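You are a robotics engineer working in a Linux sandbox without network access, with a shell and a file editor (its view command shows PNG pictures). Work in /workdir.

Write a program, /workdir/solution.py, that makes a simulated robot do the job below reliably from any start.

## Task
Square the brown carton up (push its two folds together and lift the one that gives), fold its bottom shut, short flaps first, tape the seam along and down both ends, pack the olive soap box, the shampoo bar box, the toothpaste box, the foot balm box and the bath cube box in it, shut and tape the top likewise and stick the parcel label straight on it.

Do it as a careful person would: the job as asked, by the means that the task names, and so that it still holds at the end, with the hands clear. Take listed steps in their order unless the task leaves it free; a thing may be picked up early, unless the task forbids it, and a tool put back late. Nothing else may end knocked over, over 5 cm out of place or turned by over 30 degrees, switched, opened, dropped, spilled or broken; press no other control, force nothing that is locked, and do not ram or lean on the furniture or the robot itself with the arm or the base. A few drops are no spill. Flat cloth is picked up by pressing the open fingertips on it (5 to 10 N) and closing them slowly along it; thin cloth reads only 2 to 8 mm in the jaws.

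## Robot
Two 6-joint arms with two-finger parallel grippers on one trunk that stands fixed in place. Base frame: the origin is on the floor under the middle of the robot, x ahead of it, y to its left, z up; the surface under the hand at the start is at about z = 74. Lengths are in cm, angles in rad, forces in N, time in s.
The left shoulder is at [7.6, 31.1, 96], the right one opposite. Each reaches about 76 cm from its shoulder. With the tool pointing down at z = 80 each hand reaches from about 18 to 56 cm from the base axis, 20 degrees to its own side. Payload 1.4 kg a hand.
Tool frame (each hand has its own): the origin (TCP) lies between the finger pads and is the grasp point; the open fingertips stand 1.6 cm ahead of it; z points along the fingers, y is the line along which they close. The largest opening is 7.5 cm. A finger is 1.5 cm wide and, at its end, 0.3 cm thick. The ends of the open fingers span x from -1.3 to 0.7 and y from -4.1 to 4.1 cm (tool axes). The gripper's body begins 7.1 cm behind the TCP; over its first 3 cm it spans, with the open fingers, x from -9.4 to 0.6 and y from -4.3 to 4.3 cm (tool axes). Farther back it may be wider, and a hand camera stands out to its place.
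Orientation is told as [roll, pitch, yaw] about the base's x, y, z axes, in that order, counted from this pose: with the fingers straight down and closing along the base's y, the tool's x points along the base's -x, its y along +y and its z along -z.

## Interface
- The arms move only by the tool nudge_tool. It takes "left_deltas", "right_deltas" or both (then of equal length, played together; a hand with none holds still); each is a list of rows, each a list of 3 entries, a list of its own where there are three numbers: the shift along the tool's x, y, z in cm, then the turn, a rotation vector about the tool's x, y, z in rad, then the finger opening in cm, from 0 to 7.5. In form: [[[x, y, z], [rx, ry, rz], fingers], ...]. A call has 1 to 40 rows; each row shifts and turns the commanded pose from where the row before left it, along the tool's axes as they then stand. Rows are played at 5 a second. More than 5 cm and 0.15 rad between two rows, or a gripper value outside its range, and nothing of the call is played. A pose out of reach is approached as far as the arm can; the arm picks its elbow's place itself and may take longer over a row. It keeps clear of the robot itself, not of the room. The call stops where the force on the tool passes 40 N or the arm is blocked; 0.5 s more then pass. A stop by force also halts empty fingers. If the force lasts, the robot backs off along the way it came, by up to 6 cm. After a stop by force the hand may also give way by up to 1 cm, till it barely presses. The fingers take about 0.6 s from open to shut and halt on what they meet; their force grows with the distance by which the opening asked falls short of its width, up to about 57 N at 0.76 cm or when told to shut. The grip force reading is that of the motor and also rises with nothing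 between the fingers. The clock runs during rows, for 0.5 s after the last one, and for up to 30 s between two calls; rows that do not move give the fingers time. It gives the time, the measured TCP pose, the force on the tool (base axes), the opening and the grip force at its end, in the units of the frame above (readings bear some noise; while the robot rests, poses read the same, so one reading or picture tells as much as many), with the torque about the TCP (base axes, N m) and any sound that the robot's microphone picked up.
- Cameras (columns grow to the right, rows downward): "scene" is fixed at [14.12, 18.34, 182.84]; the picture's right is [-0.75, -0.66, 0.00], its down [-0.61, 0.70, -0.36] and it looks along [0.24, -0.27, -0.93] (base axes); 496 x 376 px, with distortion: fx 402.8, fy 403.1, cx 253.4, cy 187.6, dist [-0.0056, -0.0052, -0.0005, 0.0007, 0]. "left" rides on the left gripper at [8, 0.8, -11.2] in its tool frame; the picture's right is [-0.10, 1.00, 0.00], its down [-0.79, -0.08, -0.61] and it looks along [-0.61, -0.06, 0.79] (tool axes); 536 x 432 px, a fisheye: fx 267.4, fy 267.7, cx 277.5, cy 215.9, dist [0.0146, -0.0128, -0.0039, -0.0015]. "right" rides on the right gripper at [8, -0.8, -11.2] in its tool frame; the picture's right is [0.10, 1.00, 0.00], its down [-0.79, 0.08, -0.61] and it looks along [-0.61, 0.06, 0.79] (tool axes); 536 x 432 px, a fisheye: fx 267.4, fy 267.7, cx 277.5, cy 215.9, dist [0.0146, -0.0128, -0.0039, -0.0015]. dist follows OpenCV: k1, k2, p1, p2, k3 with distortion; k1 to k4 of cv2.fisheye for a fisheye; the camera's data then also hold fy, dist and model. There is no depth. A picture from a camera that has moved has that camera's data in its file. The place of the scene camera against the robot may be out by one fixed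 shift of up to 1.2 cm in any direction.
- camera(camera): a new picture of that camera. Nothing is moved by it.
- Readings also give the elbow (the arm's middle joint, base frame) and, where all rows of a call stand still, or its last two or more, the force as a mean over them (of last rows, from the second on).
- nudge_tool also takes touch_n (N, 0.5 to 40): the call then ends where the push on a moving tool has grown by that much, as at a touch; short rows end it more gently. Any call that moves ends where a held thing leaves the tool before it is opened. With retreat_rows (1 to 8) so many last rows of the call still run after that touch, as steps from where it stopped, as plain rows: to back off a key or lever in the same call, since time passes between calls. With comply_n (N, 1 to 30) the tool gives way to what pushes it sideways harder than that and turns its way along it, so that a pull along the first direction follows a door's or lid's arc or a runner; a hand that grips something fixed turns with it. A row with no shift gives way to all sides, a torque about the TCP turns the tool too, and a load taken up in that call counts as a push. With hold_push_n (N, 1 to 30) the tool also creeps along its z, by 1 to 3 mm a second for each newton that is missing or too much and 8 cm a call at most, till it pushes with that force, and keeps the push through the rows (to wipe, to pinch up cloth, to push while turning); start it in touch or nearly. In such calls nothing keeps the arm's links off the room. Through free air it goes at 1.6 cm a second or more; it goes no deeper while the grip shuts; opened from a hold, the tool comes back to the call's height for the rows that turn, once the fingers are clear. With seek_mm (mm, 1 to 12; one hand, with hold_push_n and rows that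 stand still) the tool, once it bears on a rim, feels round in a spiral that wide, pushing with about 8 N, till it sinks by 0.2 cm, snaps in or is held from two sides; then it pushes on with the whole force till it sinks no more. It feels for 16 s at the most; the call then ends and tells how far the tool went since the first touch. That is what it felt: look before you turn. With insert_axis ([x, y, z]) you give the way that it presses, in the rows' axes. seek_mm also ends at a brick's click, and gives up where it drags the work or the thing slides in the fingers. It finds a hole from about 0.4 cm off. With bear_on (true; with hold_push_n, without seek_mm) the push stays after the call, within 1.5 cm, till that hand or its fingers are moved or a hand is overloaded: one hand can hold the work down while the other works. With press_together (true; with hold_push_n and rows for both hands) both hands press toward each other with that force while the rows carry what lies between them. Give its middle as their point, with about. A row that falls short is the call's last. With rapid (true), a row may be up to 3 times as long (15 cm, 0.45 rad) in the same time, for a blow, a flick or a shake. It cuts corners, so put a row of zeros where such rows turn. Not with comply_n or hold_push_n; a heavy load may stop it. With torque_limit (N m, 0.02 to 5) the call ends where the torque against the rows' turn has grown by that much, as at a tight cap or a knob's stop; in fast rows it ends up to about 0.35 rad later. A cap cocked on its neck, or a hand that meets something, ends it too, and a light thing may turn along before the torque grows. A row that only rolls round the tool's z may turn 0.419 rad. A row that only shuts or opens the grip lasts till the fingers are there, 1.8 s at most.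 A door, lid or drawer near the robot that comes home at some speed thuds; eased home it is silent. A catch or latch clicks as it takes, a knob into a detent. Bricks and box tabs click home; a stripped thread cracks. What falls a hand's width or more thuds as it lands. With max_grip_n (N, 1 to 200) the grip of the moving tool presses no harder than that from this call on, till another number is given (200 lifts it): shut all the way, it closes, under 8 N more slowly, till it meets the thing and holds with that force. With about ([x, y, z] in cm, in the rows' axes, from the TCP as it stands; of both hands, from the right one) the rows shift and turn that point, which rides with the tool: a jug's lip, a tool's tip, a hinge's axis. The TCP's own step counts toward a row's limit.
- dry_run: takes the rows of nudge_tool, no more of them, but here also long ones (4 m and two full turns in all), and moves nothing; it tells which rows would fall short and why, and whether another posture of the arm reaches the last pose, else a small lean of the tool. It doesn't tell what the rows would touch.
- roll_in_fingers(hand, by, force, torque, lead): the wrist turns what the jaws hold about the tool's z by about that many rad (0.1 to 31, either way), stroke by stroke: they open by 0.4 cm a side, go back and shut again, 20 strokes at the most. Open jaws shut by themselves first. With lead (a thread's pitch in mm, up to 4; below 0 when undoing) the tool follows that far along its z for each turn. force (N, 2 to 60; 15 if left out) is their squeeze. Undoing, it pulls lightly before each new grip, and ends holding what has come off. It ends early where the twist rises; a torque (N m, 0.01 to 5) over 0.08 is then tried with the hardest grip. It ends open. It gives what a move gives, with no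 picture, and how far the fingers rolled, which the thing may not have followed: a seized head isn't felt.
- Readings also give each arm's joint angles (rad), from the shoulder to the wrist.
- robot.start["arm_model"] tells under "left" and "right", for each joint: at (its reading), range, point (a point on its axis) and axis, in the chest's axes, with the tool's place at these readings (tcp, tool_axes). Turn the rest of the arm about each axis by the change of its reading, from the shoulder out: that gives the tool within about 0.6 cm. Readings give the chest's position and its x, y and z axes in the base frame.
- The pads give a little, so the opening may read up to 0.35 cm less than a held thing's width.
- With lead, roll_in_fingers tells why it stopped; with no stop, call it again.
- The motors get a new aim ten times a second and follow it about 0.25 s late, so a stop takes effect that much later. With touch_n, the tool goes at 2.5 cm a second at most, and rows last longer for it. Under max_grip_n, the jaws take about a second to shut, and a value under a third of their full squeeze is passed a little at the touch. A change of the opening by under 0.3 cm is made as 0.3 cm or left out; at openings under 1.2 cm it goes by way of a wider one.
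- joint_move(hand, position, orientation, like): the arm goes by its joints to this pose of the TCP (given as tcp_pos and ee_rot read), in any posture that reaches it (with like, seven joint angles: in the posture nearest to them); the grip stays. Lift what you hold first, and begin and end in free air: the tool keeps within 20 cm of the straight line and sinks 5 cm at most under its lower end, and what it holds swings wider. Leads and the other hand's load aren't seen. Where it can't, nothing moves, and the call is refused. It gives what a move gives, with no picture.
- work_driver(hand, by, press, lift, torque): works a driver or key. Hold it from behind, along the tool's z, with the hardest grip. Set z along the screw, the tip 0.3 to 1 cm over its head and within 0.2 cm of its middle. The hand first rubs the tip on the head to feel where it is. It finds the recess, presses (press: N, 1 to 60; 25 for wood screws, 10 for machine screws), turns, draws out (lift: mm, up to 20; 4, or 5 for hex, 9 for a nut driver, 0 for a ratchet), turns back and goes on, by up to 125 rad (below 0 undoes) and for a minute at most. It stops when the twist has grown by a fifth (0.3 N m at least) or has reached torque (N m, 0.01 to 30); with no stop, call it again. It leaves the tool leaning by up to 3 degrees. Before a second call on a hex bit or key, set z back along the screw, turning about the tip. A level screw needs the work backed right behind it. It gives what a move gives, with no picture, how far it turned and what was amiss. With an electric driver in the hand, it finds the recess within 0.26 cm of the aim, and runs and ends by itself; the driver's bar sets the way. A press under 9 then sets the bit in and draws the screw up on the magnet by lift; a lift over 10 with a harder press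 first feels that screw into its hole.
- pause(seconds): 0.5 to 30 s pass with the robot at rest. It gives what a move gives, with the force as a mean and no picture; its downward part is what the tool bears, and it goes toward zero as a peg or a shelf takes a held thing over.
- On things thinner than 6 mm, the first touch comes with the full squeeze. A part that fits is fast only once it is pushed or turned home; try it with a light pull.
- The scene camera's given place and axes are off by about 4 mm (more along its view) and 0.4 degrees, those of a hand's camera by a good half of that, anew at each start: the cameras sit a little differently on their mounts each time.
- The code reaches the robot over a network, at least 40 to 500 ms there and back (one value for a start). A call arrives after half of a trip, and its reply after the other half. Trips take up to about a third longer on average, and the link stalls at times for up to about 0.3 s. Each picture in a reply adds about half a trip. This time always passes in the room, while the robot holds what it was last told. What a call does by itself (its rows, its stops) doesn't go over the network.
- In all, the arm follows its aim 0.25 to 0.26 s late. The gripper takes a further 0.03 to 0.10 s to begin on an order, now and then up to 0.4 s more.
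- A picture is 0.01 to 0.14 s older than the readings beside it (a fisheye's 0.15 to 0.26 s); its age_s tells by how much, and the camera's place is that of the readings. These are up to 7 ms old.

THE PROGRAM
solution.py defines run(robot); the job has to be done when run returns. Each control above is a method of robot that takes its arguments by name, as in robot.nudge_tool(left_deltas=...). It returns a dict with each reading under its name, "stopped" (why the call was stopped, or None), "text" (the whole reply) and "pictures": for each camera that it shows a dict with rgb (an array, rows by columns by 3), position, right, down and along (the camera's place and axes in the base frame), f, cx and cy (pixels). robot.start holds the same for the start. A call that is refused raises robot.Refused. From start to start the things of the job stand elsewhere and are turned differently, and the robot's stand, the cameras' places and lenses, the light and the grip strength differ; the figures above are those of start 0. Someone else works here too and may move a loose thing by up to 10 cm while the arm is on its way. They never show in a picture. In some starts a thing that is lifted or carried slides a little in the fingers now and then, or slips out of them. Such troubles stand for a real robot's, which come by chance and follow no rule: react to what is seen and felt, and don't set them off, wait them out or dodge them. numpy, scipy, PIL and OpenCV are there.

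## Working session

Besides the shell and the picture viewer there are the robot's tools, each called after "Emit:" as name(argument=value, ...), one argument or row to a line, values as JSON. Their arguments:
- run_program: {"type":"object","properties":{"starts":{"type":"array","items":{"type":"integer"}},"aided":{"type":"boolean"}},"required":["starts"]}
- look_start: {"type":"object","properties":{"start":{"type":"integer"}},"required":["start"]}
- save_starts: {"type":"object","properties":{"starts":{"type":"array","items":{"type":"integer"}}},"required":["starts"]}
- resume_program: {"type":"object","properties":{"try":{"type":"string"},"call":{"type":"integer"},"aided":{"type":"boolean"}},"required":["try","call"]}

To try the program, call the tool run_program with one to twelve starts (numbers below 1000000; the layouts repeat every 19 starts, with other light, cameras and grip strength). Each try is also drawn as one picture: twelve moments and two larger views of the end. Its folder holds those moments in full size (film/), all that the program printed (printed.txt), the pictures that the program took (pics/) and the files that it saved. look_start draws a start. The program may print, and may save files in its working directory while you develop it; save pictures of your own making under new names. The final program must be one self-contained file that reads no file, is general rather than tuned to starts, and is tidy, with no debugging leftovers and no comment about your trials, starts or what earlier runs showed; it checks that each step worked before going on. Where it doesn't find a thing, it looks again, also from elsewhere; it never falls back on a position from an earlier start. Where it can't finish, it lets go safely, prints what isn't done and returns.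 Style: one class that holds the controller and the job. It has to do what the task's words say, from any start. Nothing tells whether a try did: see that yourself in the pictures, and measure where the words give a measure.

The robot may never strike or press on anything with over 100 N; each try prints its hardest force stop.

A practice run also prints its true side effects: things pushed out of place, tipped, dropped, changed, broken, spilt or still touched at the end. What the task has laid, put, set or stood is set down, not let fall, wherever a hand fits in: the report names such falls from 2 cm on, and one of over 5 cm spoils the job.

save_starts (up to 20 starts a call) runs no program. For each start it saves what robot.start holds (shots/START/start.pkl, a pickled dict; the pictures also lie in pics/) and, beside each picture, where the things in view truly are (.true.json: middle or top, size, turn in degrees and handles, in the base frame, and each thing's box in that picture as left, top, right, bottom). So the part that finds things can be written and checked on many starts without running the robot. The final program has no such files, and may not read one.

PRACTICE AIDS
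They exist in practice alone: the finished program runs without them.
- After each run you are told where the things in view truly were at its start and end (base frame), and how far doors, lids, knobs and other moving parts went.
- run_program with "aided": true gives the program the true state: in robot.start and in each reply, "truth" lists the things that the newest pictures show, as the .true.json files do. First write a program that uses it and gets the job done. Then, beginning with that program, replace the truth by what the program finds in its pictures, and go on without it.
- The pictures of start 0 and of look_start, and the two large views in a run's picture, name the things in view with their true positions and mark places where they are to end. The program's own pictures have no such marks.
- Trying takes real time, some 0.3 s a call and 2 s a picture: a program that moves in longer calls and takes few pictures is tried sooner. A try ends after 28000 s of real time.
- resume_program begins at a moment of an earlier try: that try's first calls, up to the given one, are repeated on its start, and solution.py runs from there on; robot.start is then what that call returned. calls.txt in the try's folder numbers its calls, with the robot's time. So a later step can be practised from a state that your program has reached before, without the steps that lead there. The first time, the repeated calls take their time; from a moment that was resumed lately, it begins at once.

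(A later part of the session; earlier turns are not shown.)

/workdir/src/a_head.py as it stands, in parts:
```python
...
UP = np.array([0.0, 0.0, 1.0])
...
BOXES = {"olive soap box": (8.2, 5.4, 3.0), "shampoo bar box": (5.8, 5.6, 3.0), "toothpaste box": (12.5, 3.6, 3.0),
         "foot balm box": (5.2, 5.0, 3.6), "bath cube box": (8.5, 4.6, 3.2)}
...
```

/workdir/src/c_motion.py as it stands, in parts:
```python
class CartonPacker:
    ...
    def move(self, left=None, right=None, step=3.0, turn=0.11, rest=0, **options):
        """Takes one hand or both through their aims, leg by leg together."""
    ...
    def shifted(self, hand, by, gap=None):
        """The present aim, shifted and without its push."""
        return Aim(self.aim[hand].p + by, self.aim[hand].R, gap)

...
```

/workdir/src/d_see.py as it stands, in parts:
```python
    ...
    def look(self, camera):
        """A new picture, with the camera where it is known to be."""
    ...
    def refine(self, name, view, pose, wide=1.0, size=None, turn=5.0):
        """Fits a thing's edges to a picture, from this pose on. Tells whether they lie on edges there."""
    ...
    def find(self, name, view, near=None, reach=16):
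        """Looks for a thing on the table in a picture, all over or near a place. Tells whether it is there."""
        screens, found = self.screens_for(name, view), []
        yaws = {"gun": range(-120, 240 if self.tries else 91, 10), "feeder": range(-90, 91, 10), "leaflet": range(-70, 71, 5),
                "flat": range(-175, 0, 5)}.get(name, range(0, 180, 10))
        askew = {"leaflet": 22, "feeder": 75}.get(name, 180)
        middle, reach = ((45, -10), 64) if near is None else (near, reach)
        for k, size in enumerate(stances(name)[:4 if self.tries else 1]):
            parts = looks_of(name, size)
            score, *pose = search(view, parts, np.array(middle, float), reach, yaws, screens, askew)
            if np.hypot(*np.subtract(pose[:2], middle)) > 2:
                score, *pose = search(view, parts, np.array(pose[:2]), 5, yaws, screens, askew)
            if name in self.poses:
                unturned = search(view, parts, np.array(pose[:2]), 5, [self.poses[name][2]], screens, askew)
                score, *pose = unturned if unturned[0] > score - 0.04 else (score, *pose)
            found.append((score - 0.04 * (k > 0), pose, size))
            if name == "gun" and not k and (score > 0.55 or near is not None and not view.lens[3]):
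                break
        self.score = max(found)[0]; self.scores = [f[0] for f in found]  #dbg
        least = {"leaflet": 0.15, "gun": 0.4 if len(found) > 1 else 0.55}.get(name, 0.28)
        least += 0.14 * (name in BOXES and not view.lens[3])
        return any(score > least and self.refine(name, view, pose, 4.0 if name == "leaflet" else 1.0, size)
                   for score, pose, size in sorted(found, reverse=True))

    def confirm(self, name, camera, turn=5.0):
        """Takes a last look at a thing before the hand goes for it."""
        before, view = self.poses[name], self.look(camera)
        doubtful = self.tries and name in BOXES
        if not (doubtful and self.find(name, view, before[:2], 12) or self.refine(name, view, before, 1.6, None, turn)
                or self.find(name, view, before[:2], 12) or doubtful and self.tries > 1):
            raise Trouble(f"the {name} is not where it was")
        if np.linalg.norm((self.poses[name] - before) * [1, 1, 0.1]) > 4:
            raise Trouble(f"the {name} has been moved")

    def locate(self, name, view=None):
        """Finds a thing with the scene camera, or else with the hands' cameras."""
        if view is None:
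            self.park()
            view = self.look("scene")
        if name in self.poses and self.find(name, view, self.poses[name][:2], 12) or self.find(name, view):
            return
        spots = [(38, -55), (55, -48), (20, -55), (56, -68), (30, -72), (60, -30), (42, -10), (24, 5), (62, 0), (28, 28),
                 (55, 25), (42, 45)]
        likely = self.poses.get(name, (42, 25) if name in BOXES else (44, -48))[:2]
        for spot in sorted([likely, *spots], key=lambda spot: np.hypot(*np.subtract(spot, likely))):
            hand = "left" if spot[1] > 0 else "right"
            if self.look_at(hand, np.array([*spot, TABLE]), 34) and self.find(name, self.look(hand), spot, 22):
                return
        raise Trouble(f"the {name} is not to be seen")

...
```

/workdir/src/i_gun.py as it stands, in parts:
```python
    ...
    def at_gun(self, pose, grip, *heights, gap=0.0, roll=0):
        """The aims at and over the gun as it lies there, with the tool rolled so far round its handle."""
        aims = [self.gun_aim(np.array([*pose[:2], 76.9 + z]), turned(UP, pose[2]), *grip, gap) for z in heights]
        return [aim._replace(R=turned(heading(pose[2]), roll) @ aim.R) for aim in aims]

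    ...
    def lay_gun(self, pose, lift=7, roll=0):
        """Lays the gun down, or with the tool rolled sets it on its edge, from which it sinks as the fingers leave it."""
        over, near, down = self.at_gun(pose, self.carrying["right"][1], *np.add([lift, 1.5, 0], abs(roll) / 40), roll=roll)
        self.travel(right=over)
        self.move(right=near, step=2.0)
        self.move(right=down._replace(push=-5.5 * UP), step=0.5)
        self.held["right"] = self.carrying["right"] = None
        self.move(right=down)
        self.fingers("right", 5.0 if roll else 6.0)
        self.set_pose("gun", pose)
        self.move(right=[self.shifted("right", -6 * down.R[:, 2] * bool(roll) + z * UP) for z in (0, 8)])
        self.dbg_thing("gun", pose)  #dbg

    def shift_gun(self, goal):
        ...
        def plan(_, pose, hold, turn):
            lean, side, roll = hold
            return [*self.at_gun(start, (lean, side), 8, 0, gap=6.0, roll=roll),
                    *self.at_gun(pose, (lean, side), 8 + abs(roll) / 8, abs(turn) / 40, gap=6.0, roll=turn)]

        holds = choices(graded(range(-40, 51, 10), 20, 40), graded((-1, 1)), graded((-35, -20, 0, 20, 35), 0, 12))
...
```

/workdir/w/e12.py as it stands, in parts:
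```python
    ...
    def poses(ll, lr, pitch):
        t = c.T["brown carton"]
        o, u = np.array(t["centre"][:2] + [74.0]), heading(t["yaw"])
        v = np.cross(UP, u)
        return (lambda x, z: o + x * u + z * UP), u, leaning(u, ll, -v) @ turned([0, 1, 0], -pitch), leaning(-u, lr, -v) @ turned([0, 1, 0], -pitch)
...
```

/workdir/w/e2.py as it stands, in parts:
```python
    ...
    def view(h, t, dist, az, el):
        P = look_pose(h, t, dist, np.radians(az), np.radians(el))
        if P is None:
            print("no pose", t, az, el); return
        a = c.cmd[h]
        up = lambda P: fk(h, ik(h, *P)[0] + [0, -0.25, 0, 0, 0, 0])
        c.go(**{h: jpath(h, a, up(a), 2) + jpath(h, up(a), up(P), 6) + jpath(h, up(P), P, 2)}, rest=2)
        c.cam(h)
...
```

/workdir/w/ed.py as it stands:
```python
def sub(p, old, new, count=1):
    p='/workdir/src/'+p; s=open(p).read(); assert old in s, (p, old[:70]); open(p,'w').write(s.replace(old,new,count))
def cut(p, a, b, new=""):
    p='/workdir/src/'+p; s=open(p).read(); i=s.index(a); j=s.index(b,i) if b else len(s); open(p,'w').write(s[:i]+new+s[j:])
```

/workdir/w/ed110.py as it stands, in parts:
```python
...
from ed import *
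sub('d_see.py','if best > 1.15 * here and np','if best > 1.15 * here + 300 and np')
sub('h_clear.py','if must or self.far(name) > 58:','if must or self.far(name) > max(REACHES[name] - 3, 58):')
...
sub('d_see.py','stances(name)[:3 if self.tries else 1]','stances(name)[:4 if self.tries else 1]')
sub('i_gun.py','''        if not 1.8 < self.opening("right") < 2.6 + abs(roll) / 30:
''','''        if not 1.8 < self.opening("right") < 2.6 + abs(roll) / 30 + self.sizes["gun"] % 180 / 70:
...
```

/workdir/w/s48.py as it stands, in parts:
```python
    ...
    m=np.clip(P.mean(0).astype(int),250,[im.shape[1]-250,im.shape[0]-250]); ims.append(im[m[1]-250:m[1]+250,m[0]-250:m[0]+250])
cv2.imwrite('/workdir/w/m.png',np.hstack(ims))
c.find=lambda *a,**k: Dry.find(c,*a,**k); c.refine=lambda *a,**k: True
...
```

```bash
cd /workdir && python3 - <<'EOF'
import sys; sys.path.insert(0,'/workdir/w')
from ed import *
cut('d_see.py','        least = {"leaflet": 0.15, "gun"','    def confirm(','''        least = {"leaflet": 0.15, "gun": 0.4}.get(name, 0.42 if name in BOXES and not view.lens[3] else 0.28)
        return any(score > least + 0.15 * (size == 0) and self.refine(name, view, pose, 4.0 if name == "leaflet" else 1.0, size)
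                   for score, pose, size in sorted(found, reverse=True))

''')
sub('d_see.py','doubtful = self.tries and name in BOXES','doubtful = self.tries and self.sizes.get(name)')
sub('d_see.py','''        if name in self.poses and self.find(name, view, self.poses[name][:2], 12) or self.find(name, view):
            return
''','''        seen = name in self.poses and self.find(name, view, self.poses[name][:2], 12) or self.find(name, view)
        if seen and not (name == "gun" and self.sizes[name]):
            return
''')
sub('d_see.py','''self.find(name, self.look(hand), spot, 22):
''','''self.find(name, self.look(hand), spot, 22) or seen:
''')
sub('i_gun.py','''        self.move(right=[self.shifted("right", -6 * down.R[:, 2] * bool(roll) + z * UP) for z in (0, 8)])
''','''        self.move(right=self.shifted("right", 2 * UP - 5 * down.R[:, 2] if roll else 8 * UP))
''')
sub('i_gun.py','''            return [*self.at_gun(start, (lean, side), 8, 0, gap=6.0, roll=roll),
                    *self.at_gun(pose, (lean, side), 8 + abs(roll) / 8, abs(turn) / 40, gap=6.0, roll=turn)]
''','''            over, down = self.at_gun(pose, (lean, side), 8 + abs(roll) / 8, abs(turn) / 40, gap=6.0, roll=turn)
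            return [*self.at_gun(start, (lean, side), 8, 0, gap=6.0, roll=roll), over, down,
                    down._replace(p=down.p + 2 * UP - 5 * down.R[:, 2] * bool(turn))]
''')
EOF
sed -n 84,92p runs/115_start382/calls.txt; grep -n "does not reach far enough" src/*.py; sed -n '/    def move(/,/    def play/p' src/c_motion.py; python3 build.py w/e60.py runs/111_start382/state_survey.pkl
```

```text
84 264.4 s nudge_tool
85 267.6 s nudge_tool
86 268.8 s nudge_tool
87 271.8 s nudge_tool
88 273.1 s nudge_tool
89 274.9 s nudge_tool
90 276.5 s nudge_tool
91 278.1 s nudge_tool
92 282.0 s nudge_tool
src/c_motion.py:106:                raise Trouble(f"the {hand} arm does not reach far enough")
src/c_motion.py:332:                raise Trouble(f"the {hand} arm does not reach far enough")
    def move(self, left=None, right=None, step=3.0, turn=0.11, rest=0, **options):
        """Takes one hand or both through their aims, leg by leg together."""
        paths = {hand: self.completed(hand, path) for hand, path in (("left", left), ("right", right))
                 if path is not None}
        legs = max(len(path) for path in paths.values()) - 1
        counts = np.ones(legs, int)
        for hand, path in paths.items():
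            path += [path[-1]] * (legs + 1 - len(path))
            poses = [self.sent[hand]] + [self.command(hand, aim) for aim in path[1:]]
            for k, (a, b) in enumerate(zip(poses, poses[1:])):
                size = max(np.linalg.norm(b[0] - a[0]) / step, np.linalg.norm(rotvec(a[1].T @ b[1])) / turn)
                counts[k] = max(counts[k], int(np.ceil(size - 1e-6)))
        rows = {}
        for hand, path in paths.items():
            aims = [self.between(a, b, (k + 1) / n) for a, b, n in zip(path, path[1:], counts) for k in range(n)]
            rows[hand] = [(aim, self.command(hand, aim)) for aim in aims + [aims[-1]] * rest]
            if min(self.reach(hand, *zip(*(pose for _, pose in rows[hand]))), self.solved(hand, aims)[1].min()) < -0.005:
                raise Trouble(f"the {hand} arm does not reach far enough")
        for first in range(0, int(counts.sum()) + rest, 40):
            if self.play({hand: r[first:first + 40] for hand, r in rows.items()}, options):
                return False
        return True

    def play(self, rows, options):
resume at call (50, 'survey')
```

Emit:
resume_program(
  try="111_start382",
  call=50,
  aided=true,
)

```text
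start 382: the program ran to its end; ended at 475 s after 52 calls; force stops 0; side effects: tape gun on the floor; picture: runs/116_start382/film.png
truly, at the start (base frame, cm): brown carton middle [44.0, 3.0, 74.2], turned -90.0 degrees; olive soap box middle [35.2, 26.6, 75.5], turned -101.0 degrees; brown carton inside top [39.5, 3.0, 82.3], turned -90.0 degrees; shampoo bar box middle [44.3, 42.5, 75.5], turned -156.0 degrees; toothpaste box middle [50.1, 30.3, 75.5], turned -177.0 degrees; foot balm box middle [47.8, 18.9, 75.8], turned -34.0 degrees; bath cube box middle [61.0, 40.5, 75.6], turned 54.0 degrees; parcel label middle [66.0, -25.0, 81.5], turned -90.0 degrees; brown carton front bottom flap middle [34.9, 3.0, 74.2], turned to 0.0 degrees (shut 90.0, open 0.0); brown carton left bottom flap middle [35.3, 6.5, 74.8], turned to 0.0 degrees (shut 90.0, open 0.0); brown carton back bottom flap middle [34.9, -13.0, 75.1], turned to 0.0 degrees (shut 90.0, open 0.0); brown carton left wall middle [44.0, 6.5, 74.8], turned to 2.0 degrees (shut 90.0, open 0.0); brown carton back wall middle [44.0, -13.0, 75.1], turned to 178.0 degrees (shut 90.0, open 0.0); brown carton front top flap middle [53.1, 3.0, 74.2], turned to 0.0 degrees (shut 90.0, open 0.0); brown carton left top flap middle [52.7, 6.5, 74.8], turned to 0.0 degrees (shut 90.0, open 0.0); brown carton back top flap middle [53.1, -13.0, 75.1], turned to 0.0 degrees (shut 90.0, open 0.0)
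truly, at the end (base frame, cm): brown carton middle [44.0, 3.0, 74.2], turned -90.0 degrees; olive soap box middle [35.2, 26.6, 75.5], turned -101.0 degrees; brown carton inside top [39.5, 3.0, 82.3], turned -90.0 degrees; shampoo bar box middle [44.3, 42.5, 75.5], turned -156.0 degrees; toothpaste box middle [50.1, 30.3, 75.5], turned -177.0 degrees; foot balm box middle [47.8, 18.9, 75.8], turned -34.0 degrees; bath cube box middle [61.0, 40.5, 75.6], turned 54.0 degrees; parcel label middle [66.0, -25.0, 81.5], turned -90.0 degrees; brown carton back wall middle [44.0, -13.0, 75.1], turned to 178.0 degrees (shut 90.0, open 0.0); brown carton back top flap middle [53.1, -13.0, 75.1], turned to 0.0 degrees (shut 90.0, open 0.0); brown carton front top flap middle [53.1, 3.0, 74.2], turned to 0.0 degrees (shut 90.0, open 0.0); brown carton back bottom flap middle [34.9, -13.0, 75.1], turned to 0.0 degrees (shut 90.0, open 0.0); brown carton left wall middle [44.0, 6.5, 74.8], turned to 2.0 degrees (shut 90.0, open 0.0); brown carton left top flap middle [52.7, 6.5, 74.8], turned to 0.0 degrees (shut 90.0, open 0.0); brown carton front bottom flap middle [34.9, 3.0, 74.2], turned to 0.0 degrees (shut 90.0, open 0.0); brown carton left bottom flap middle [35.3, 6.5, 74.8], turned to 0.0 degrees (shut 90.0, open 0.0)
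truly, parts that move: brown carton front bottom flap turns from 90 (shut) to 0 (open) degrees: 0 at the start, 0 to 0 on the way, 0 at the end; brown carton left bottom flap turns from 90 (shut) to 0 (open) degrees: 0 at the start, 0 to 0 on the way, 0 at the end; brown carton back bottom flap turns from 90 (shut) to 0 (open) degrees: 0 at the start, 0 to 0 on the way, 0 at the end; brown carton left wall turns from 90 (shut) to 0 (open) degrees: 2 at the start, 2 to 2 on the way, 2 at the end; brown carton back wall turns from 90 (shut) to 0 (open) degrees: 178 at the start, 178 to 178 on the way, 178 at the end; brown carton front top flap turns from 90 (shut) to 0 (open) degrees: 0 at the start, 0 to 0 on the way, 0 at the end; brown carton left top flap turns from 90 (shut) to 0 (open) degrees: 0 at the start, 0 to 0 on the way, 0 at the end; brown carton back top flap turns from 90 (shut) to 0 (open) degrees: 0 at the start, 0 to 0 on the way, 0 at the end
Traceback (most recent call last):
  File "solution.py", line 3079, in run
    tip(c, -80); ready()
    ~~~^^^^^^^^
  File "solution.py", line 3066, in tip
    c.take_gun(grip, 8); c.lay_gun(np.array(pose, float), 8, turn); c.locate("gun")
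                                                                    ~~~~~~~~^^^^^^^
  File "solution.py", line 1104, in locate
    raise Trouble(f"the {name} is not to be seen")
<run_path>.Trouble: the gun is not to be seen
```

```bash
cd /workdir; ls runs | tail -20; cat src/i_gun.py; cat w/e60.py
```

```text
109_start379
110_start367
111_start380
111_start381
111_start382
111_start383
111_start384
111_start385
111_start386
111_start387
111_start388
111_start389
111_start390
111_start395
112_start386
113_start386
114_start386
115_start382
116_start382
dry_start357

    # ---------------------------------------------------------------- the tape gun

    @staticmethod
    def gun_aim(centre, R, lean=18, side=1, gap=0.0):
        """The tool at the gun's handle, leaning toward its nose; for taping, with the camera on that side (1)."""
        hold = leaning(AHEAD, lean, side * AHEAD)
        return Aim(centre + R @ GUN_GRIP, R @ hold, gap, None, hold.T @ (GUN_ROLLER - GUN_GRIP))

    def at_gun(self, pose, grip, *heights, gap=0.0, roll=0):
        """The aims at and over the gun as it lies there, with the tool rolled so far round its handle."""
        aims = [self.gun_aim(np.array([*pose[:2], 76.9 + z]), turned(UP, pose[2]), *grip, gap) for z in heights]
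        return [aim._replace(R=turned(heading(pose[2]), roll) @ aim.R) for aim in aims]

    def take_gun(self, grip=(18, 1), lift=8, roll=0):
        self.travel(right=self.at_gun(self.poses["gun"], grip, 8, gap=6.0, roll=roll), rest=2)
        self.confirm("gun", "right")
        if self.gun_home is None:
            self.gun_home = self.poses["gun"]
        self.move(right=self.at_gun(self.poses["gun"], grip, 4, 0, gap=6.0, roll=roll), step=2.0)
        self.come_down("right")
        self.fingers("right", 3.2, rest=1, max_grip_n=200)
        self.fingers("right", 0.0)
        self.dbg("gun", "right")  #dbg
        if not 1.8 < self.opening("right") < 2.6 + abs(roll) / 30 + 2.2 * bool(self.sizes["gun"]):
            raise Trouble("the tape gun's handle is not in the fingers")
        hold = self.gun_aim(np.zeros(3), np.eye(3), *grip)
        R = turned(AHEAD, -self.sizes["gun"]) @ hold.R
        balls = np.column_stack([(GUN_BALLS[:, :3] - hold.p) @ R, GUN_BALLS[:, 3]])
        self.held["right"] = Load(balls, (np.array([1.0, 0.0, -0.3]) - hold.p) @ R, 4.5)
        self.carrying["right"] = "gun", grip
        del self.blocks["gun"]
        self.move(right=self.at_gun(self.poses["gun"], grip, lift, roll=roll), step=2.0)

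    def lay_gun(self, pose, lift=7, roll=0):
        """Lays the gun down, or with the tool rolled sets it on its edge, from which it sinks as the fingers leave it."""
        over, near, down = self.at_gun(pose, self.carrying["right"][1], *np.add([lift, 1.5, 0], abs(roll) / 40), roll=roll)
        self.travel(right=over)
        self.move(right=near, step=2.0)
        self.move(right=down._replace(push=-5.5 * UP), step=0.5)
        self.held["right"] = self.carrying["right"] = None
        self.move(right=down)
        self.fingers("right", 5.0 if roll else 6.0)
        self.set_pose("gun", pose)
        self.move(right=self.shifted("right", 2 * UP - 5 * down.R[:, 2] if roll else 8 * UP))
        self.dbg_thing("gun", pose)  #dbg

    def shift_gun(self, goal):
        """Lays the gun there by whichever grip serves both places, or turned only halfway where none does. A gun that
        does not lie on its plate is rolled toward it; one that cannot be gripped is dragged nearer."""
        start, rest = self.poses["gun"], self.sizes["gun"]
        halfway = np.array([*goal[:2], goal[2] + wrapped(start[2] - goal[2]) / 2])

        def plan(_, pose, hold, turn):
            lean, side, roll = hold
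            over, down = self.at_gun(pose, (lean, side), 8 + abs(roll) / 8, abs(turn) / 40, gap=6.0, roll=turn)
            return [*self.at_gun(start, (lean, side), 8, 0, gap=6.0, roll=roll), over, down,
                    down._replace(p=down.p + 2 * UP - 5 * down.R[:, 2] * bool(turn))]

        holds = choices(graded(range(-40, 51, 10), 20, 40), graded((-1, 1)), graded((-35, -20, 0, 20, 35), 0, 12))
        below = [*self.blocks["gun"], level_block(*start[:2], TABLE, (80, 80, 0))]
        holds = [(cost, hold) for cost, hold in holds if body_gap(plan("right", goal, hold, 0)[1], below) > 0]
        poses = [(0, goal)] + [(3, halfway)] * bool(self.room(outline(moved(bulk_of("gun"), *halfway)), ("gun",)) > 0.5)
        turns = graded({0: [0], 90: [-60, -50], 180: [-80, -70], -90: [60, 50]}[rest])
        try:
            pose, (*grip, roll), turn = self.choose(["right"], plan, choices(poses, holds, turns), "move the tape gun",
                                                    ignore=("gun", "table", *CARTON))[1]
        except NoWay:
            self.gun_home = start if self.gun_home is None else self.gun_home
            return self.drag("gun")
        self.take_gun(grip, 4 + abs(roll) / 8 + 2 * bool(rest), roll)
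        self.lay_gun(pose, 4 + abs(roll) / 8, turn)
        if rest:
            self.locate("gun")

    def ready_gun(self):
        """Sees to it that the gun lies out of the way, and such that the hand can take it for taping."""
        def fits(pose, slack):
            points, aims = outline(moved(bulk_of("gun"), *pose)[::2], 4.0), self.at_gun(pose, (18, 1), 8, 0, gap=6.0)
            reach, clear = self.rate("right", aims, (*self.blocks, "table", "arm"))
            return (reach > 0.02 + 0.06 * slack and clear > 2 * slack + 0.3
                    and min(block_distance(site, points).min() for site in sites) > 2 * slack
                    and self.room(points, ("gun",)) > 3 * slack - 1
                    and (not slack or self.table_margin([pose[:2]]) > min(margin, 6)))

        home = self.poses["gun"] if self.gun_home is None else self.gun_home
        sites = [level_block(*self.site("flat")[0], TABLE, (36, 52, 20))]
        if self.carton.shear < 10:
            sites += self.flat_sweep(self.flat_place(("gun", *BOXES)))
        margin = self.table_margin([home[:2]])
        changes = choices(graded(range(-12, 13, 3), 0, 10), graded(range(-21, 10, 3), 0, 10), graded(range(0, 71, 5), 0, 40))
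        for _ in range(4):
            if not self.sizes["gun"] and fits(self.poses["gun"], 0):
                return
            pose = next((home + change for slack in (1, 0.4) for _, change in changes if fits(home + change, slack)), None)
            if pose is None:
                raise Trouble("there is no room for the tape gun")
            self.shift_gun(pose)

    def return_gun(self):
        """Lays the gun back where it was."""
        for _ in range(4):
            self.locate("gun")
            off = self.poses["gun"] - self.gun_home
            if not self.sizes["gun"] and np.hypot(*off[:2]) < 2.0 and abs(wrapped(off[2])) < 12:
                return
            self.shift_gun(self.gun_home)
        raise Trouble("the tape gun does not come to lie where it was")
def tip(c, turn):
    start = c.poses["gun"]
    def plan(_, grip, pose):
        return [*c.at_gun(start, grip, 8, 0, gap=6.0), *c.at_gun(pose, grip, 10, abs(turn) / 40, gap=6.0, roll=turn)]
    poses = [(abs(x - 44) / 20 + abs(y + 54) / 20 + abs(yaw - start[2]) / 100, (x, y, yaw)) for x in (32, 38, 44, 50) for y in (-50, -56, -62) for yaw in range(-90, 181, 15)
             if c.room(outline(moved(bulk_of("gun"), x, y, yaw)), ("gun",)) > 4 and c.table_margin(outline(moved(bulk_of("gun"), x, y, yaw))[:, :2]) > 2]
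    grip, pose = c.choose(["right"], plan, choices(choices(graded(range(-40, 51, 20), 20, 40), graded((-1, 1))), poses), "tip", ignore=("gun", "table"))[1]
    c.take_gun(grip, 8); c.lay_gun(np.array(pose, float), 8, turn); c.locate("gun")
    _print("tipped", turn, c.sizes["gun"], F(c.poses["gun"]), F(c.scores, 2), c.robot.n)

def run(robot):
    c, stage = make(robot, Dev)
    c.stage = "room"; c.ready_gun(); c.tries = 1
    def ready():
        for _ in range(2):
            try:
                c.ready_gun(); c.locate("gun"); _print("ready", c.sizes["gun"], F(c.poses["gun"]), c.robot.n); return
            except Trouble as e:
                _print("trouble", e, c.robot.n); c.withdraw(); c.locate("gun")
    try:
        tip(c, -80); ready()
        tip(c, -80); tip(c, -65); ready()
        tip(c, 88); ready()
    except Trouble:
        _print(traceback.format_exc())
```

```bash
cd /workdir; ls runs/116_start382 runs/116_start382/film; cut -c1-220 runs/116_start382/log.txt | tail -60; tail -30 runs/116_start382/calls.txt | cut -c1-200
```

```text
runs/116_start382:
calls.txt
film
film.png
log.txt
looks.pkl
pics
printed.txt
solution.py

runs/116_start382/film:
00_156s.png
01_165s.png
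02_176s.png
03_198s.png
04_209s.png
05_243s.png
06_262s.png
07_300s.png
08_331s.png
09_386s.png
10_423s.png
11_475s.png
   choose move the tape gun [(-0.0, 'right', (array([ 47.09496499, -51.05207144,  25.29101223]), (20, -1, 0), 0))]
   find[52h] gun 0.00/0.88/(-0.1) (47 -39 10) err (0.1 -0.1 0.1)
  T55 gun wall=2   ('in', [39.5, 3.0, 82.3], -90.0)
       r: e=(-0.2 -0.2 0.1) f=(1.7 0.1 -1.7) g=2.18 
   laid[62] gun (47 -51 25) err (0.6 -0.3 0.3)
   choose tip [(-0.50, 'right', ((20, -1), (44, -56, -15)))]
   find[64h] gun 0.00/0.86/(-0.0) (47 -51 25) err (0.2 -0.2 -0.3)
  T67 gun wall=2   ('in', [39.5, 3.0, 82.3], -90.0)
       r: e=(-0.1 0.0 0.1) f=(-0.1 0.2 -0.2) g=2.18 
   laid[74] gun (44 -56 -15) err (0.2 -1.1 8.0)
73 203.6 s nudge_tool
74 204.7 s nudge_tool
75 209.4 s nudge_tool
76 209.6 s camera
77 242.9 s nudge_tool
78 243.1 s camera
79 261.7 s nudge_tool
80 261.9 s camera
81 280.2 s nudge_tool
82 280.5 s camera
83 299.6 s nudge_tool
84 299.8 s camera
85 330.5 s nudge_tool
86 330.8 s camera
87 350.9 s nudge_tool
88 351.1 s camera
89 366.9 s nudge_tool
90 367.1 s camera
91 385.9 s nudge_tool
92 386.2 s camera
93 400.2 s nudge_tool
94 400.4 s camera
95 423.4 s nudge_tool
96 423.6 s camera
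97 441.2 s nudge_tool
98 441.5 s camera
99 458.6 s nudge_tool
100 458.8 s camera
101 474.6 s nudge_tool
102 474.8 s camera
```

View /workdir/runs/116_start382/film.png

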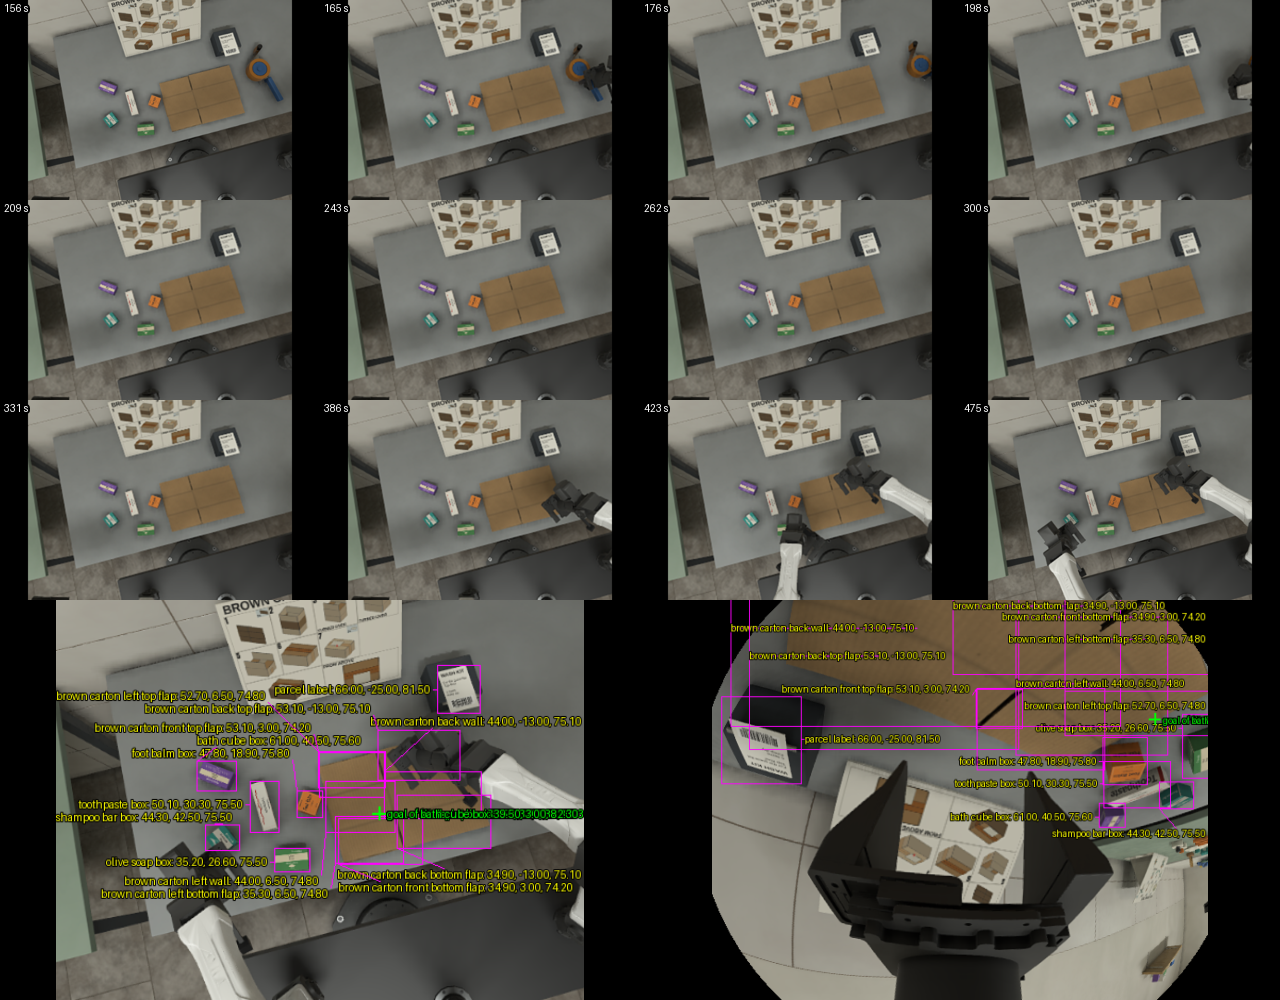

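```bash
cd /workdir; cat runs/116_start382/printed.txt | cut -c1-200 | tail -30; cat runs/115_start382/log.txt | cut -c1-200 | tail -40; diff <(sed -n '/def lay_gun/,/def shift_gun/p' runs/115_start382/solution.py) <(sed -n '/def lay_gun/,/def shift_gun/p' runs/116_start382/solution.py)
```

```text
Traceback (most recent call last):
  File "solution.py", line 3079, in run
    tip(c, -80); ready()
    ~~~^^^^^^^^
  File "solution.py", line 3066, in tip
    c.take_gun(grip, 8); c.lay_gun(np.array(pose, float), 8, turn); c.locate("gun")
                                                                    ~~~~~~~~^^^^^^^
  File "solution.py", line 1104, in locate
    raise Trouble(f"the {name} is not to be seen")
<run_path>.Trouble: the gun is not to be seen

   choose move the tape gun [(-0.0, 'right', (array([ 47.09496499, -51.05207144,  25.29101223]), (20, -1, 0), 0))]
   find[52h] gun 0.00/0.88/(-0.1) (47 -39 10) err (0.1 -0.1 0.1)
  T55 gun wall=2  ([44.0, 3.0, 74.2], -90.0, 0) 
       r: e=(-0.2 -0.2 0.0) f=(1.2 0.1 -1.3) g=2.18 
   laid[62] gun (47 -51 25) err (0.6 -0.3 0.3)
   choose tip [(-0.50, 'right', ((20, -1), (44, -56, -15)))]
   find[64h] gun 0.00/0.86/(0.0) (47 -51 25) err (0.2 -0.2 0.1)
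  T67 gun wall=2  ([44.0, 3.0, 74.2], -90.0, 0) 
       r: e=(-0.0 0.1 0.2) f=(0.2 0.2 -0.4) g=2.18 
   laid[74] gun (44 -56 -15) err (0.6 -0.7 0.0)
   find[78h] gun 0.64/0.69/(0.2) (42 -54 -18) err (-1.1 1.3 -3.2)
   choose move the tape gun [(-3.5, 'right', (array([ 47.00811799, -50.74279112,   3.43480334]), (40, -1, 0), 50))]
   find[80h] gun 0.00/0.72/(0.3) (42 -53 -15) err (-1.1 1.9 0.3)
  T83 gun wall=2  ([44.0, 3.0, 74.2], -90.0, 0) 
       r: e=(-0.2 0.1 0.2) f=(3.5 -1.4 -2.5) g=3.35 
   find[93s] gun 0.50/1.00/(0.0) (48 -53 -9) at (47.7 -53.0 -9.4)
   find[95h] gun 0.72/0.91/(-0.3) (48 -53 -8) err (0.2 -0.4 0.6)
   choose move the tape gun [(-0.0, 'right', (array([ 47.00811799, -50.74279112,  25.09440949]), (20, -1, 0), 0))]
   find[97h] gun 0.00/0.85/(-0.0) (48 -53 -9) err (0.1 -0.4 -0.1)
  T100 gun wall=2  ([44.0, 3.0, 74.2], -90.0, 0) 
       r: e=(0.0 0.1 0.4) f=(1.5 -0.6 -1.6) g=2.18 
   laid[107] gun (47 -51 25) err (1.0 -0.1 1.1)
   find[109s] gun 0.47/0.75/(0.0) (49 -45 -100) at (48.8 -44.9 -100.0)
   choose tip [(-1.63, 'right', ((20, -1), (44, -50, -30)))]
   find[111h] gun 0.00/0.61/(0.3) (49 -44 -107) err (3.0 6.3 -130.7)
   find[111h] gun 0.64/0.85/(0.2) (46 -51 25) err (-0.0 -0.2 0.9)
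11c11
<         self.move(right=[self.shifted("right", -6 * down.R[:, 2] * bool(roll) + z * UP) for z in (0, 8)])
---
>         self.move(right=self.shifted("right", 2 * UP - 5 * down.R[:, 2] if roll else 8 * UP))
```

```bash
cd /workdir; cat > w/ed111.py <<'EOF'
import sys
sys.path.insert(0,'/workdir/w'); from ed import *
sub("i_gun.py", 'self.move(right=self.shifted("right", 2 * UP - 5 * down.R[:, 2] if roll else 8 * UP))', 'self.move(right=self.shifted("right", -6 * down.R[:, 2] if roll else 8 * UP))')
sub("i_gun.py", 'down._replace(p=down.p + 2 * UP - 5 * down.R[:, 2] * bool(turn))]', 'down._replace(p=down.p - 6 * down.R[:, 2] * bool(turn))]')
EOF
cat w/ed.py; w/py ed111.py; sed -i 's/\[:, :2\]) > 2\]/[:, :2]) > 6]/; s/for y in (-50, -56, -62)/for y in (-44, -50, -56)/' w/e60.py; python3 build.py w/e60.py runs/111_start382/state_survey.pkl; sed -n '/def route/,/def park/p' src/c_motion.py
```

```text
def sub(p, old, new, count=1):
    p='/workdir/src/'+p; s=open(p).read(); assert old in s, (p, old[:70]); open(p,'w').write(s.replace(old,new,count))
def cut(p, a, b, new=""):
    p='/workdir/src/'+p; s=open(p).read(); i=s.index(a); j=s.index(b,i) if b else len(s); open(p,'w').write(s[:i]+new+s[j:])
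resume at call (50, 'survey')
    def route(self, hand, goal, gap, ignore):
        """Joint angles of a free way from where the arm is to the goal."""
        start = self.joints(hand)
        at_ends = self.clearance(hand, np.array([start, goal]), gap, ignore)

        def line(a, b):
            return np.linspace(a, b, int(np.abs(b - a).max() / 0.04) + 2)

        def spare(q):
            off = np.abs(q[:, None] - np.array([start, goal])).max(-1)
            return self.clearance(hand, q, gap, ignore) - np.minimum(3.0, (at_ends - 0.3 + 4 * off).min(-1))

        def free(a, b):
            return spare(line(a, b)).min() >= 0

        straight = line(start, goal)
        arch = np.abs(np.sin(np.linspace(0, np.pi, len(straight))))[:, None] ** 0.6 * [0, -1, 0, 0, 0, 0]
        ways = [way for way in (straight + rise * min(len(straight) / 15, 1) * arch for rise in (0, 0.14, 0.3))
                if spare(way).min() >= 0 and way[:, 1].min() > LIMITS[1, 0]]
        if ways:
            return max(ways, key=lambda way: np.minimum(spare(way), 4.0).mean())
        usual = np.array([[-1.6, -0.9, 0.3, -9, 0.3, -9], [1.3, 1.2, 2.4, 9, 2.8, 9], start, goal])
        low = np.maximum(LIMITS[:, 0] + 0.05, usual.min(0))
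        high = np.minimum(LIMITS[:, 1] - 0.05, usual.max(0) + 0.15)
        trees = [[(start, None)], [(goal, None)]]
        for k in range(1500):
            tree, facing = trees[k % 2], trees[1 - k % 2]
            target = self.random.uniform(low, high)
            if k % 4 < 2:
                near = tree[self.random.integers(len(tree))][0]
                target = np.clip(near + self.random.normal([0, -0.25, -0.1, 0.1, 0, 0], 0.25), low, high)
            parent = min(tree, key=lambda node: np.linalg.norm(node[0] - target))
            q = parent[0] + (target - parent[0]) * min(1.0, 0.7 / np.linalg.norm(target - parent[0]))
            if not free(parent[0], q):
                continue
            tree.append((q, parent))
            across = min(facing, key=lambda node: np.linalg.norm(node[0] - q))
            if free(q, across[0]):
                halves = []
                for node in (tree[-1], across)[::1 if k % 2 == 0 else -1]:
                    halves.append([])
                    while node:
                        halves[-1].append(node[0])
                        node = node[1]
                way = np.vstack([line(a, b)[:-1] for a, b in itertools.pairwise(halves[0][::-1] + halves[1])] + [goal])
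                for _ in range(30):
                    a, b = sorted(self.random.integers(len(way), size=2))
                    if b > a + 2 and free(way[a], way[b]):
                        way = np.vstack([way[:a], line(way[a], way[b]), way[b + 1:]])
                return way
        raise Trouble(f"the {hand} arm finds no free way")

    def paced(self, hand, way, count=None):
        """So many joint angles along a way, a row each, that the tool goes evenly and slows down at the end."""
        p, R = chain(self.arms[hand], way)[2:]
        turns = np.linalg.norm(rotvec(np.swapaxes(R[:-1], 1, 2) @ R[1:]), axis=1)
        sizes = np.maximum.reduce([np.linalg.norm(np.diff(p, axis=0), axis=1) / 3.8, turns / 0.125,
                                   np.abs(np.diff(way, axis=0)).max(1) / 0.2])
        gone = np.concatenate([[0], np.cumsum(sizes + 1e-6)])
        steps = np.cumsum([*np.ones(max((count or int(gone[-1]) + 3) - 3, 0)), 0.6, 0.3, 0.1])
        marks = gone[-1] * steps / steps[-1]
        return np.column_stack([np.interp(marks, gone, angles) for angles in way.T])

    def travel(self, left=None, right=None, ignore=(), rest=0):
        """Takes one hand or both through free air to their aims."""
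        aims = {hand: self.completed(hand, aim)[-1] for hand, aim in (("left", left), ("right", right))
                if aim is not None}
        goals = {}
        for hand, aim in aims.items():
            goals[hand], margin = inverse_kinematics(self.arms[hand], aim.p, aim.R)
            if margin < 0:
                raise Trouble(f"the {hand} arm does not reach far enough")
        gaps = {hand: max(aim.gap, self.aim[hand].gap) for hand, aim in aims.items()}
        both = len(aims) == 2
        ways = {hand: self.route(hand, goals[hand], gaps[hand], tuple(ignore) + ("arm",) * both) for hand in aims}
        count = max(len(self.paced(hand, way)) for hand, way in ways.items())
        ways = {hand: self.paced(hand, way, count) for hand, way in ways.items()}
        if both:
            apart = self.arms_apart("left", ways["left"], ways["right"])
            if apart.min() < min(3.0, apart[0] - 0.3, apart[-1] - 0.3):
                order = sorted(aims, key=lambda h: -self.arms_apart(h, goals[h], self.joints(OTHER[h])))
                for hand in order:
                    self.travel(**{hand: aims[hand]}, ignore=ignore, rest=rest)
                return
        paths = {hand: [Aim(p, R, aims[hand].gap, None, np.zeros(3)) for p, R in zip(*chain(self.arms[hand], way)[2:])]
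                 for hand, way in ways.items()}
        if not self.move(**paths, step=4.9, turn=0.148, rest=rest):
            nearly = all(np.abs(self.joints(hand) - goals[hand]).max() < 0.2 for hand in aims)
            if not (nearly and self.move(**aims, step=1.0, turn=0.04, rest=rest)):
                raise Trouble("an arm met something on its way")

    def is_parked(self, hand):
        return np.abs(self.joints(hand) - self.parked[hand]).max() < 0.1

    def park(self, *hands):
```

Emit:
resume_program(
  try="111_start382",
  call=50,
  aided=true,
)

```text
start 382: the program ran to its end; ended at 966 s after 139 calls; force stops 0; side effects: none; picture: runs/117_start382/film.png
truly, at the start (base frame, cm): brown carton middle [44.0, 3.0, 74.2], turned -90.0 degrees; olive soap box middle [35.2, 26.6, 75.5], turned -101.0 degrees; brown carton inside top [39.5, 3.0, 82.3], turned -90.0 degrees; shampoo bar box middle [44.3, 42.5, 75.5], turned -156.0 degrees; toothpaste box middle [50.1, 30.3, 75.5], turned -177.0 degrees; foot balm box middle [47.8, 18.9, 75.8], turned -34.0 degrees; bath cube box middle [61.0, 40.5, 75.6], turned 54.0 degrees; parcel label middle [66.0, -25.0, 81.5], turned -90.0 degrees; brown carton front bottom flap middle [34.9, 3.0, 74.2], turned to 0.0 degrees (shut 90.0, open 0.0); brown carton left bottom flap middle [35.3, 6.5, 74.8], turned to 0.0 degrees (shut 90.0, open 0.0); brown carton back bottom flap middle [34.9, -13.0, 75.1], turned to 0.0 degrees (shut 90.0, open 0.0); brown carton left wall middle [44.0, 6.5, 74.8], turned to 2.0 degrees (shut 90.0, open 0.0); brown carton back wall middle [44.0, -13.0, 75.1], turned to 178.0 degrees (shut 90.0, open 0.0); brown carton front top flap middle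 [53.1, 3.0, 74.2], turned to 0.0 degrees (shut 90.0, open 0.0); brown carton left top flap middle [52.7, 6.5, 74.8], turned to 0.0 degrees (shut 90.0, open 0.0); brown carton back top flap middle [53.1, -13.0, 75.1], turned to 0.0 degrees (shut 90.0, open 0.0)
truly, at the end (base frame, cm): brown carton middle [44.0, 3.0, 74.2], turned -90.0 degrees; olive soap box middle [35.2, 26.6, 75.5], turned -101.0 degrees; brown carton inside top [39.5, 3.0, 82.3], turned -90.0 degrees; shampoo bar box middle [44.3, 42.5, 75.5], turned -156.0 degrees; toothpaste box middle [50.1, 30.3, 75.5], turned -177.0 degrees; foot balm box middle [47.8, 18.9, 75.8], turned -34.0 degrees; bath cube box middle [61.0, 40.5, 75.6], turned 54.0 degrees; parcel label middle [66.0, -25.0, 81.5], turned -90.0 degrees; brown carton back wall middle [44.0, -13.0, 75.1], turned to 178.0 degrees (shut 90.0, open 0.0); brown carton back top flap middle [53.1, -13.0, 75.1], turned to 0.0 degrees (shut 90.0, open 0.0); brown carton front top flap middle [53.1, 3.0, 74.2], turned to 0.0 degrees (shut 90.0, open 0.0); brown carton back bottom flap middle [34.9, -13.0, 75.1], turned to 0.0 degrees (shut 90.0, open 0.0); brown carton left wall middle [44.0, 6.5, 74.8], turned to 2.0 degrees (shut 90.0, open 0.0); brown carton left top flap middle [52.7, 6.5, 74.8], turned to 0.0 degrees (shut 90.0, open 0.0); brown carton front bottom flap middle [34.9, 3.0, 74.2], turned to 0.0 degrees (shut 90.0, open 0.0); brown carton left bottom flap middle [35.3, 6.5, 74.8], turned to 0.0 degrees (shut 90.0, open 0.0)
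truly, parts that move: brown carton front bottom flap turns from 90 (shut) to 0 (open) degrees: 0 at the start, 0 to 0 on the way, 0 at the end; brown carton left bottom flap turns from 90 (shut) to 0 (open) degrees: 0 at the start, 0 to 0 on the way, 0 at the end; brown carton back bottom flap turns from 90 (shut) to 0 (open) degrees: 0 at the start, 0 to 0 on the way, 0 at the end; brown carton left wall turns from 90 (shut) to 0 (open) degrees: 2 at the start, 2 to 2 on the way, 2 at the end; brown carton back wall turns from 90 (shut) to 0 (open) degrees: 178 at the start, 178 to 178 on the way, 178 at the end; brown carton front top flap turns from 90 (shut) to 0 (open) degrees: 0 at the start, 0 to 0 on the way, 0 at the end; brown carton left top flap turns from 90 (shut) to 0 (open) degrees: 0 at the start, 0 to 0 on the way, 0 at the end; brown carton back top flap turns from 90 (shut) to 0 (open) degrees: 0 at the start, 0 to 0 on the way, 0 at the end
tipped -80 -90 (47.6 -55.3 8.4) (0.33 0.49 0.47 0.53) 78
ready 180 (48.4 -51.6 9.5) 131
tipped -80 180 (48.7 -59.8 4.1) (0.27 0.38 0.45 0.38) 149
Traceback (most recent call last):
  File "solution.py", line 3080, in run
    tip(c, -80); tip(c, -65); ready()
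                 ~~~^^^^^^^^
  File "solution.py", line 3066, in tip
    c.take_gun(grip, 8); c.lay_gun(np.array(pose, float), 8, turn); c.locate("gun")
                                                                    ~~~~~~~~^^^^^^^
  File "solution.py", line 1104, in locate
    raise Trouble(f"the {name} is not to be seen")
<run_path>.Trouble: the gun is not to be seen
```

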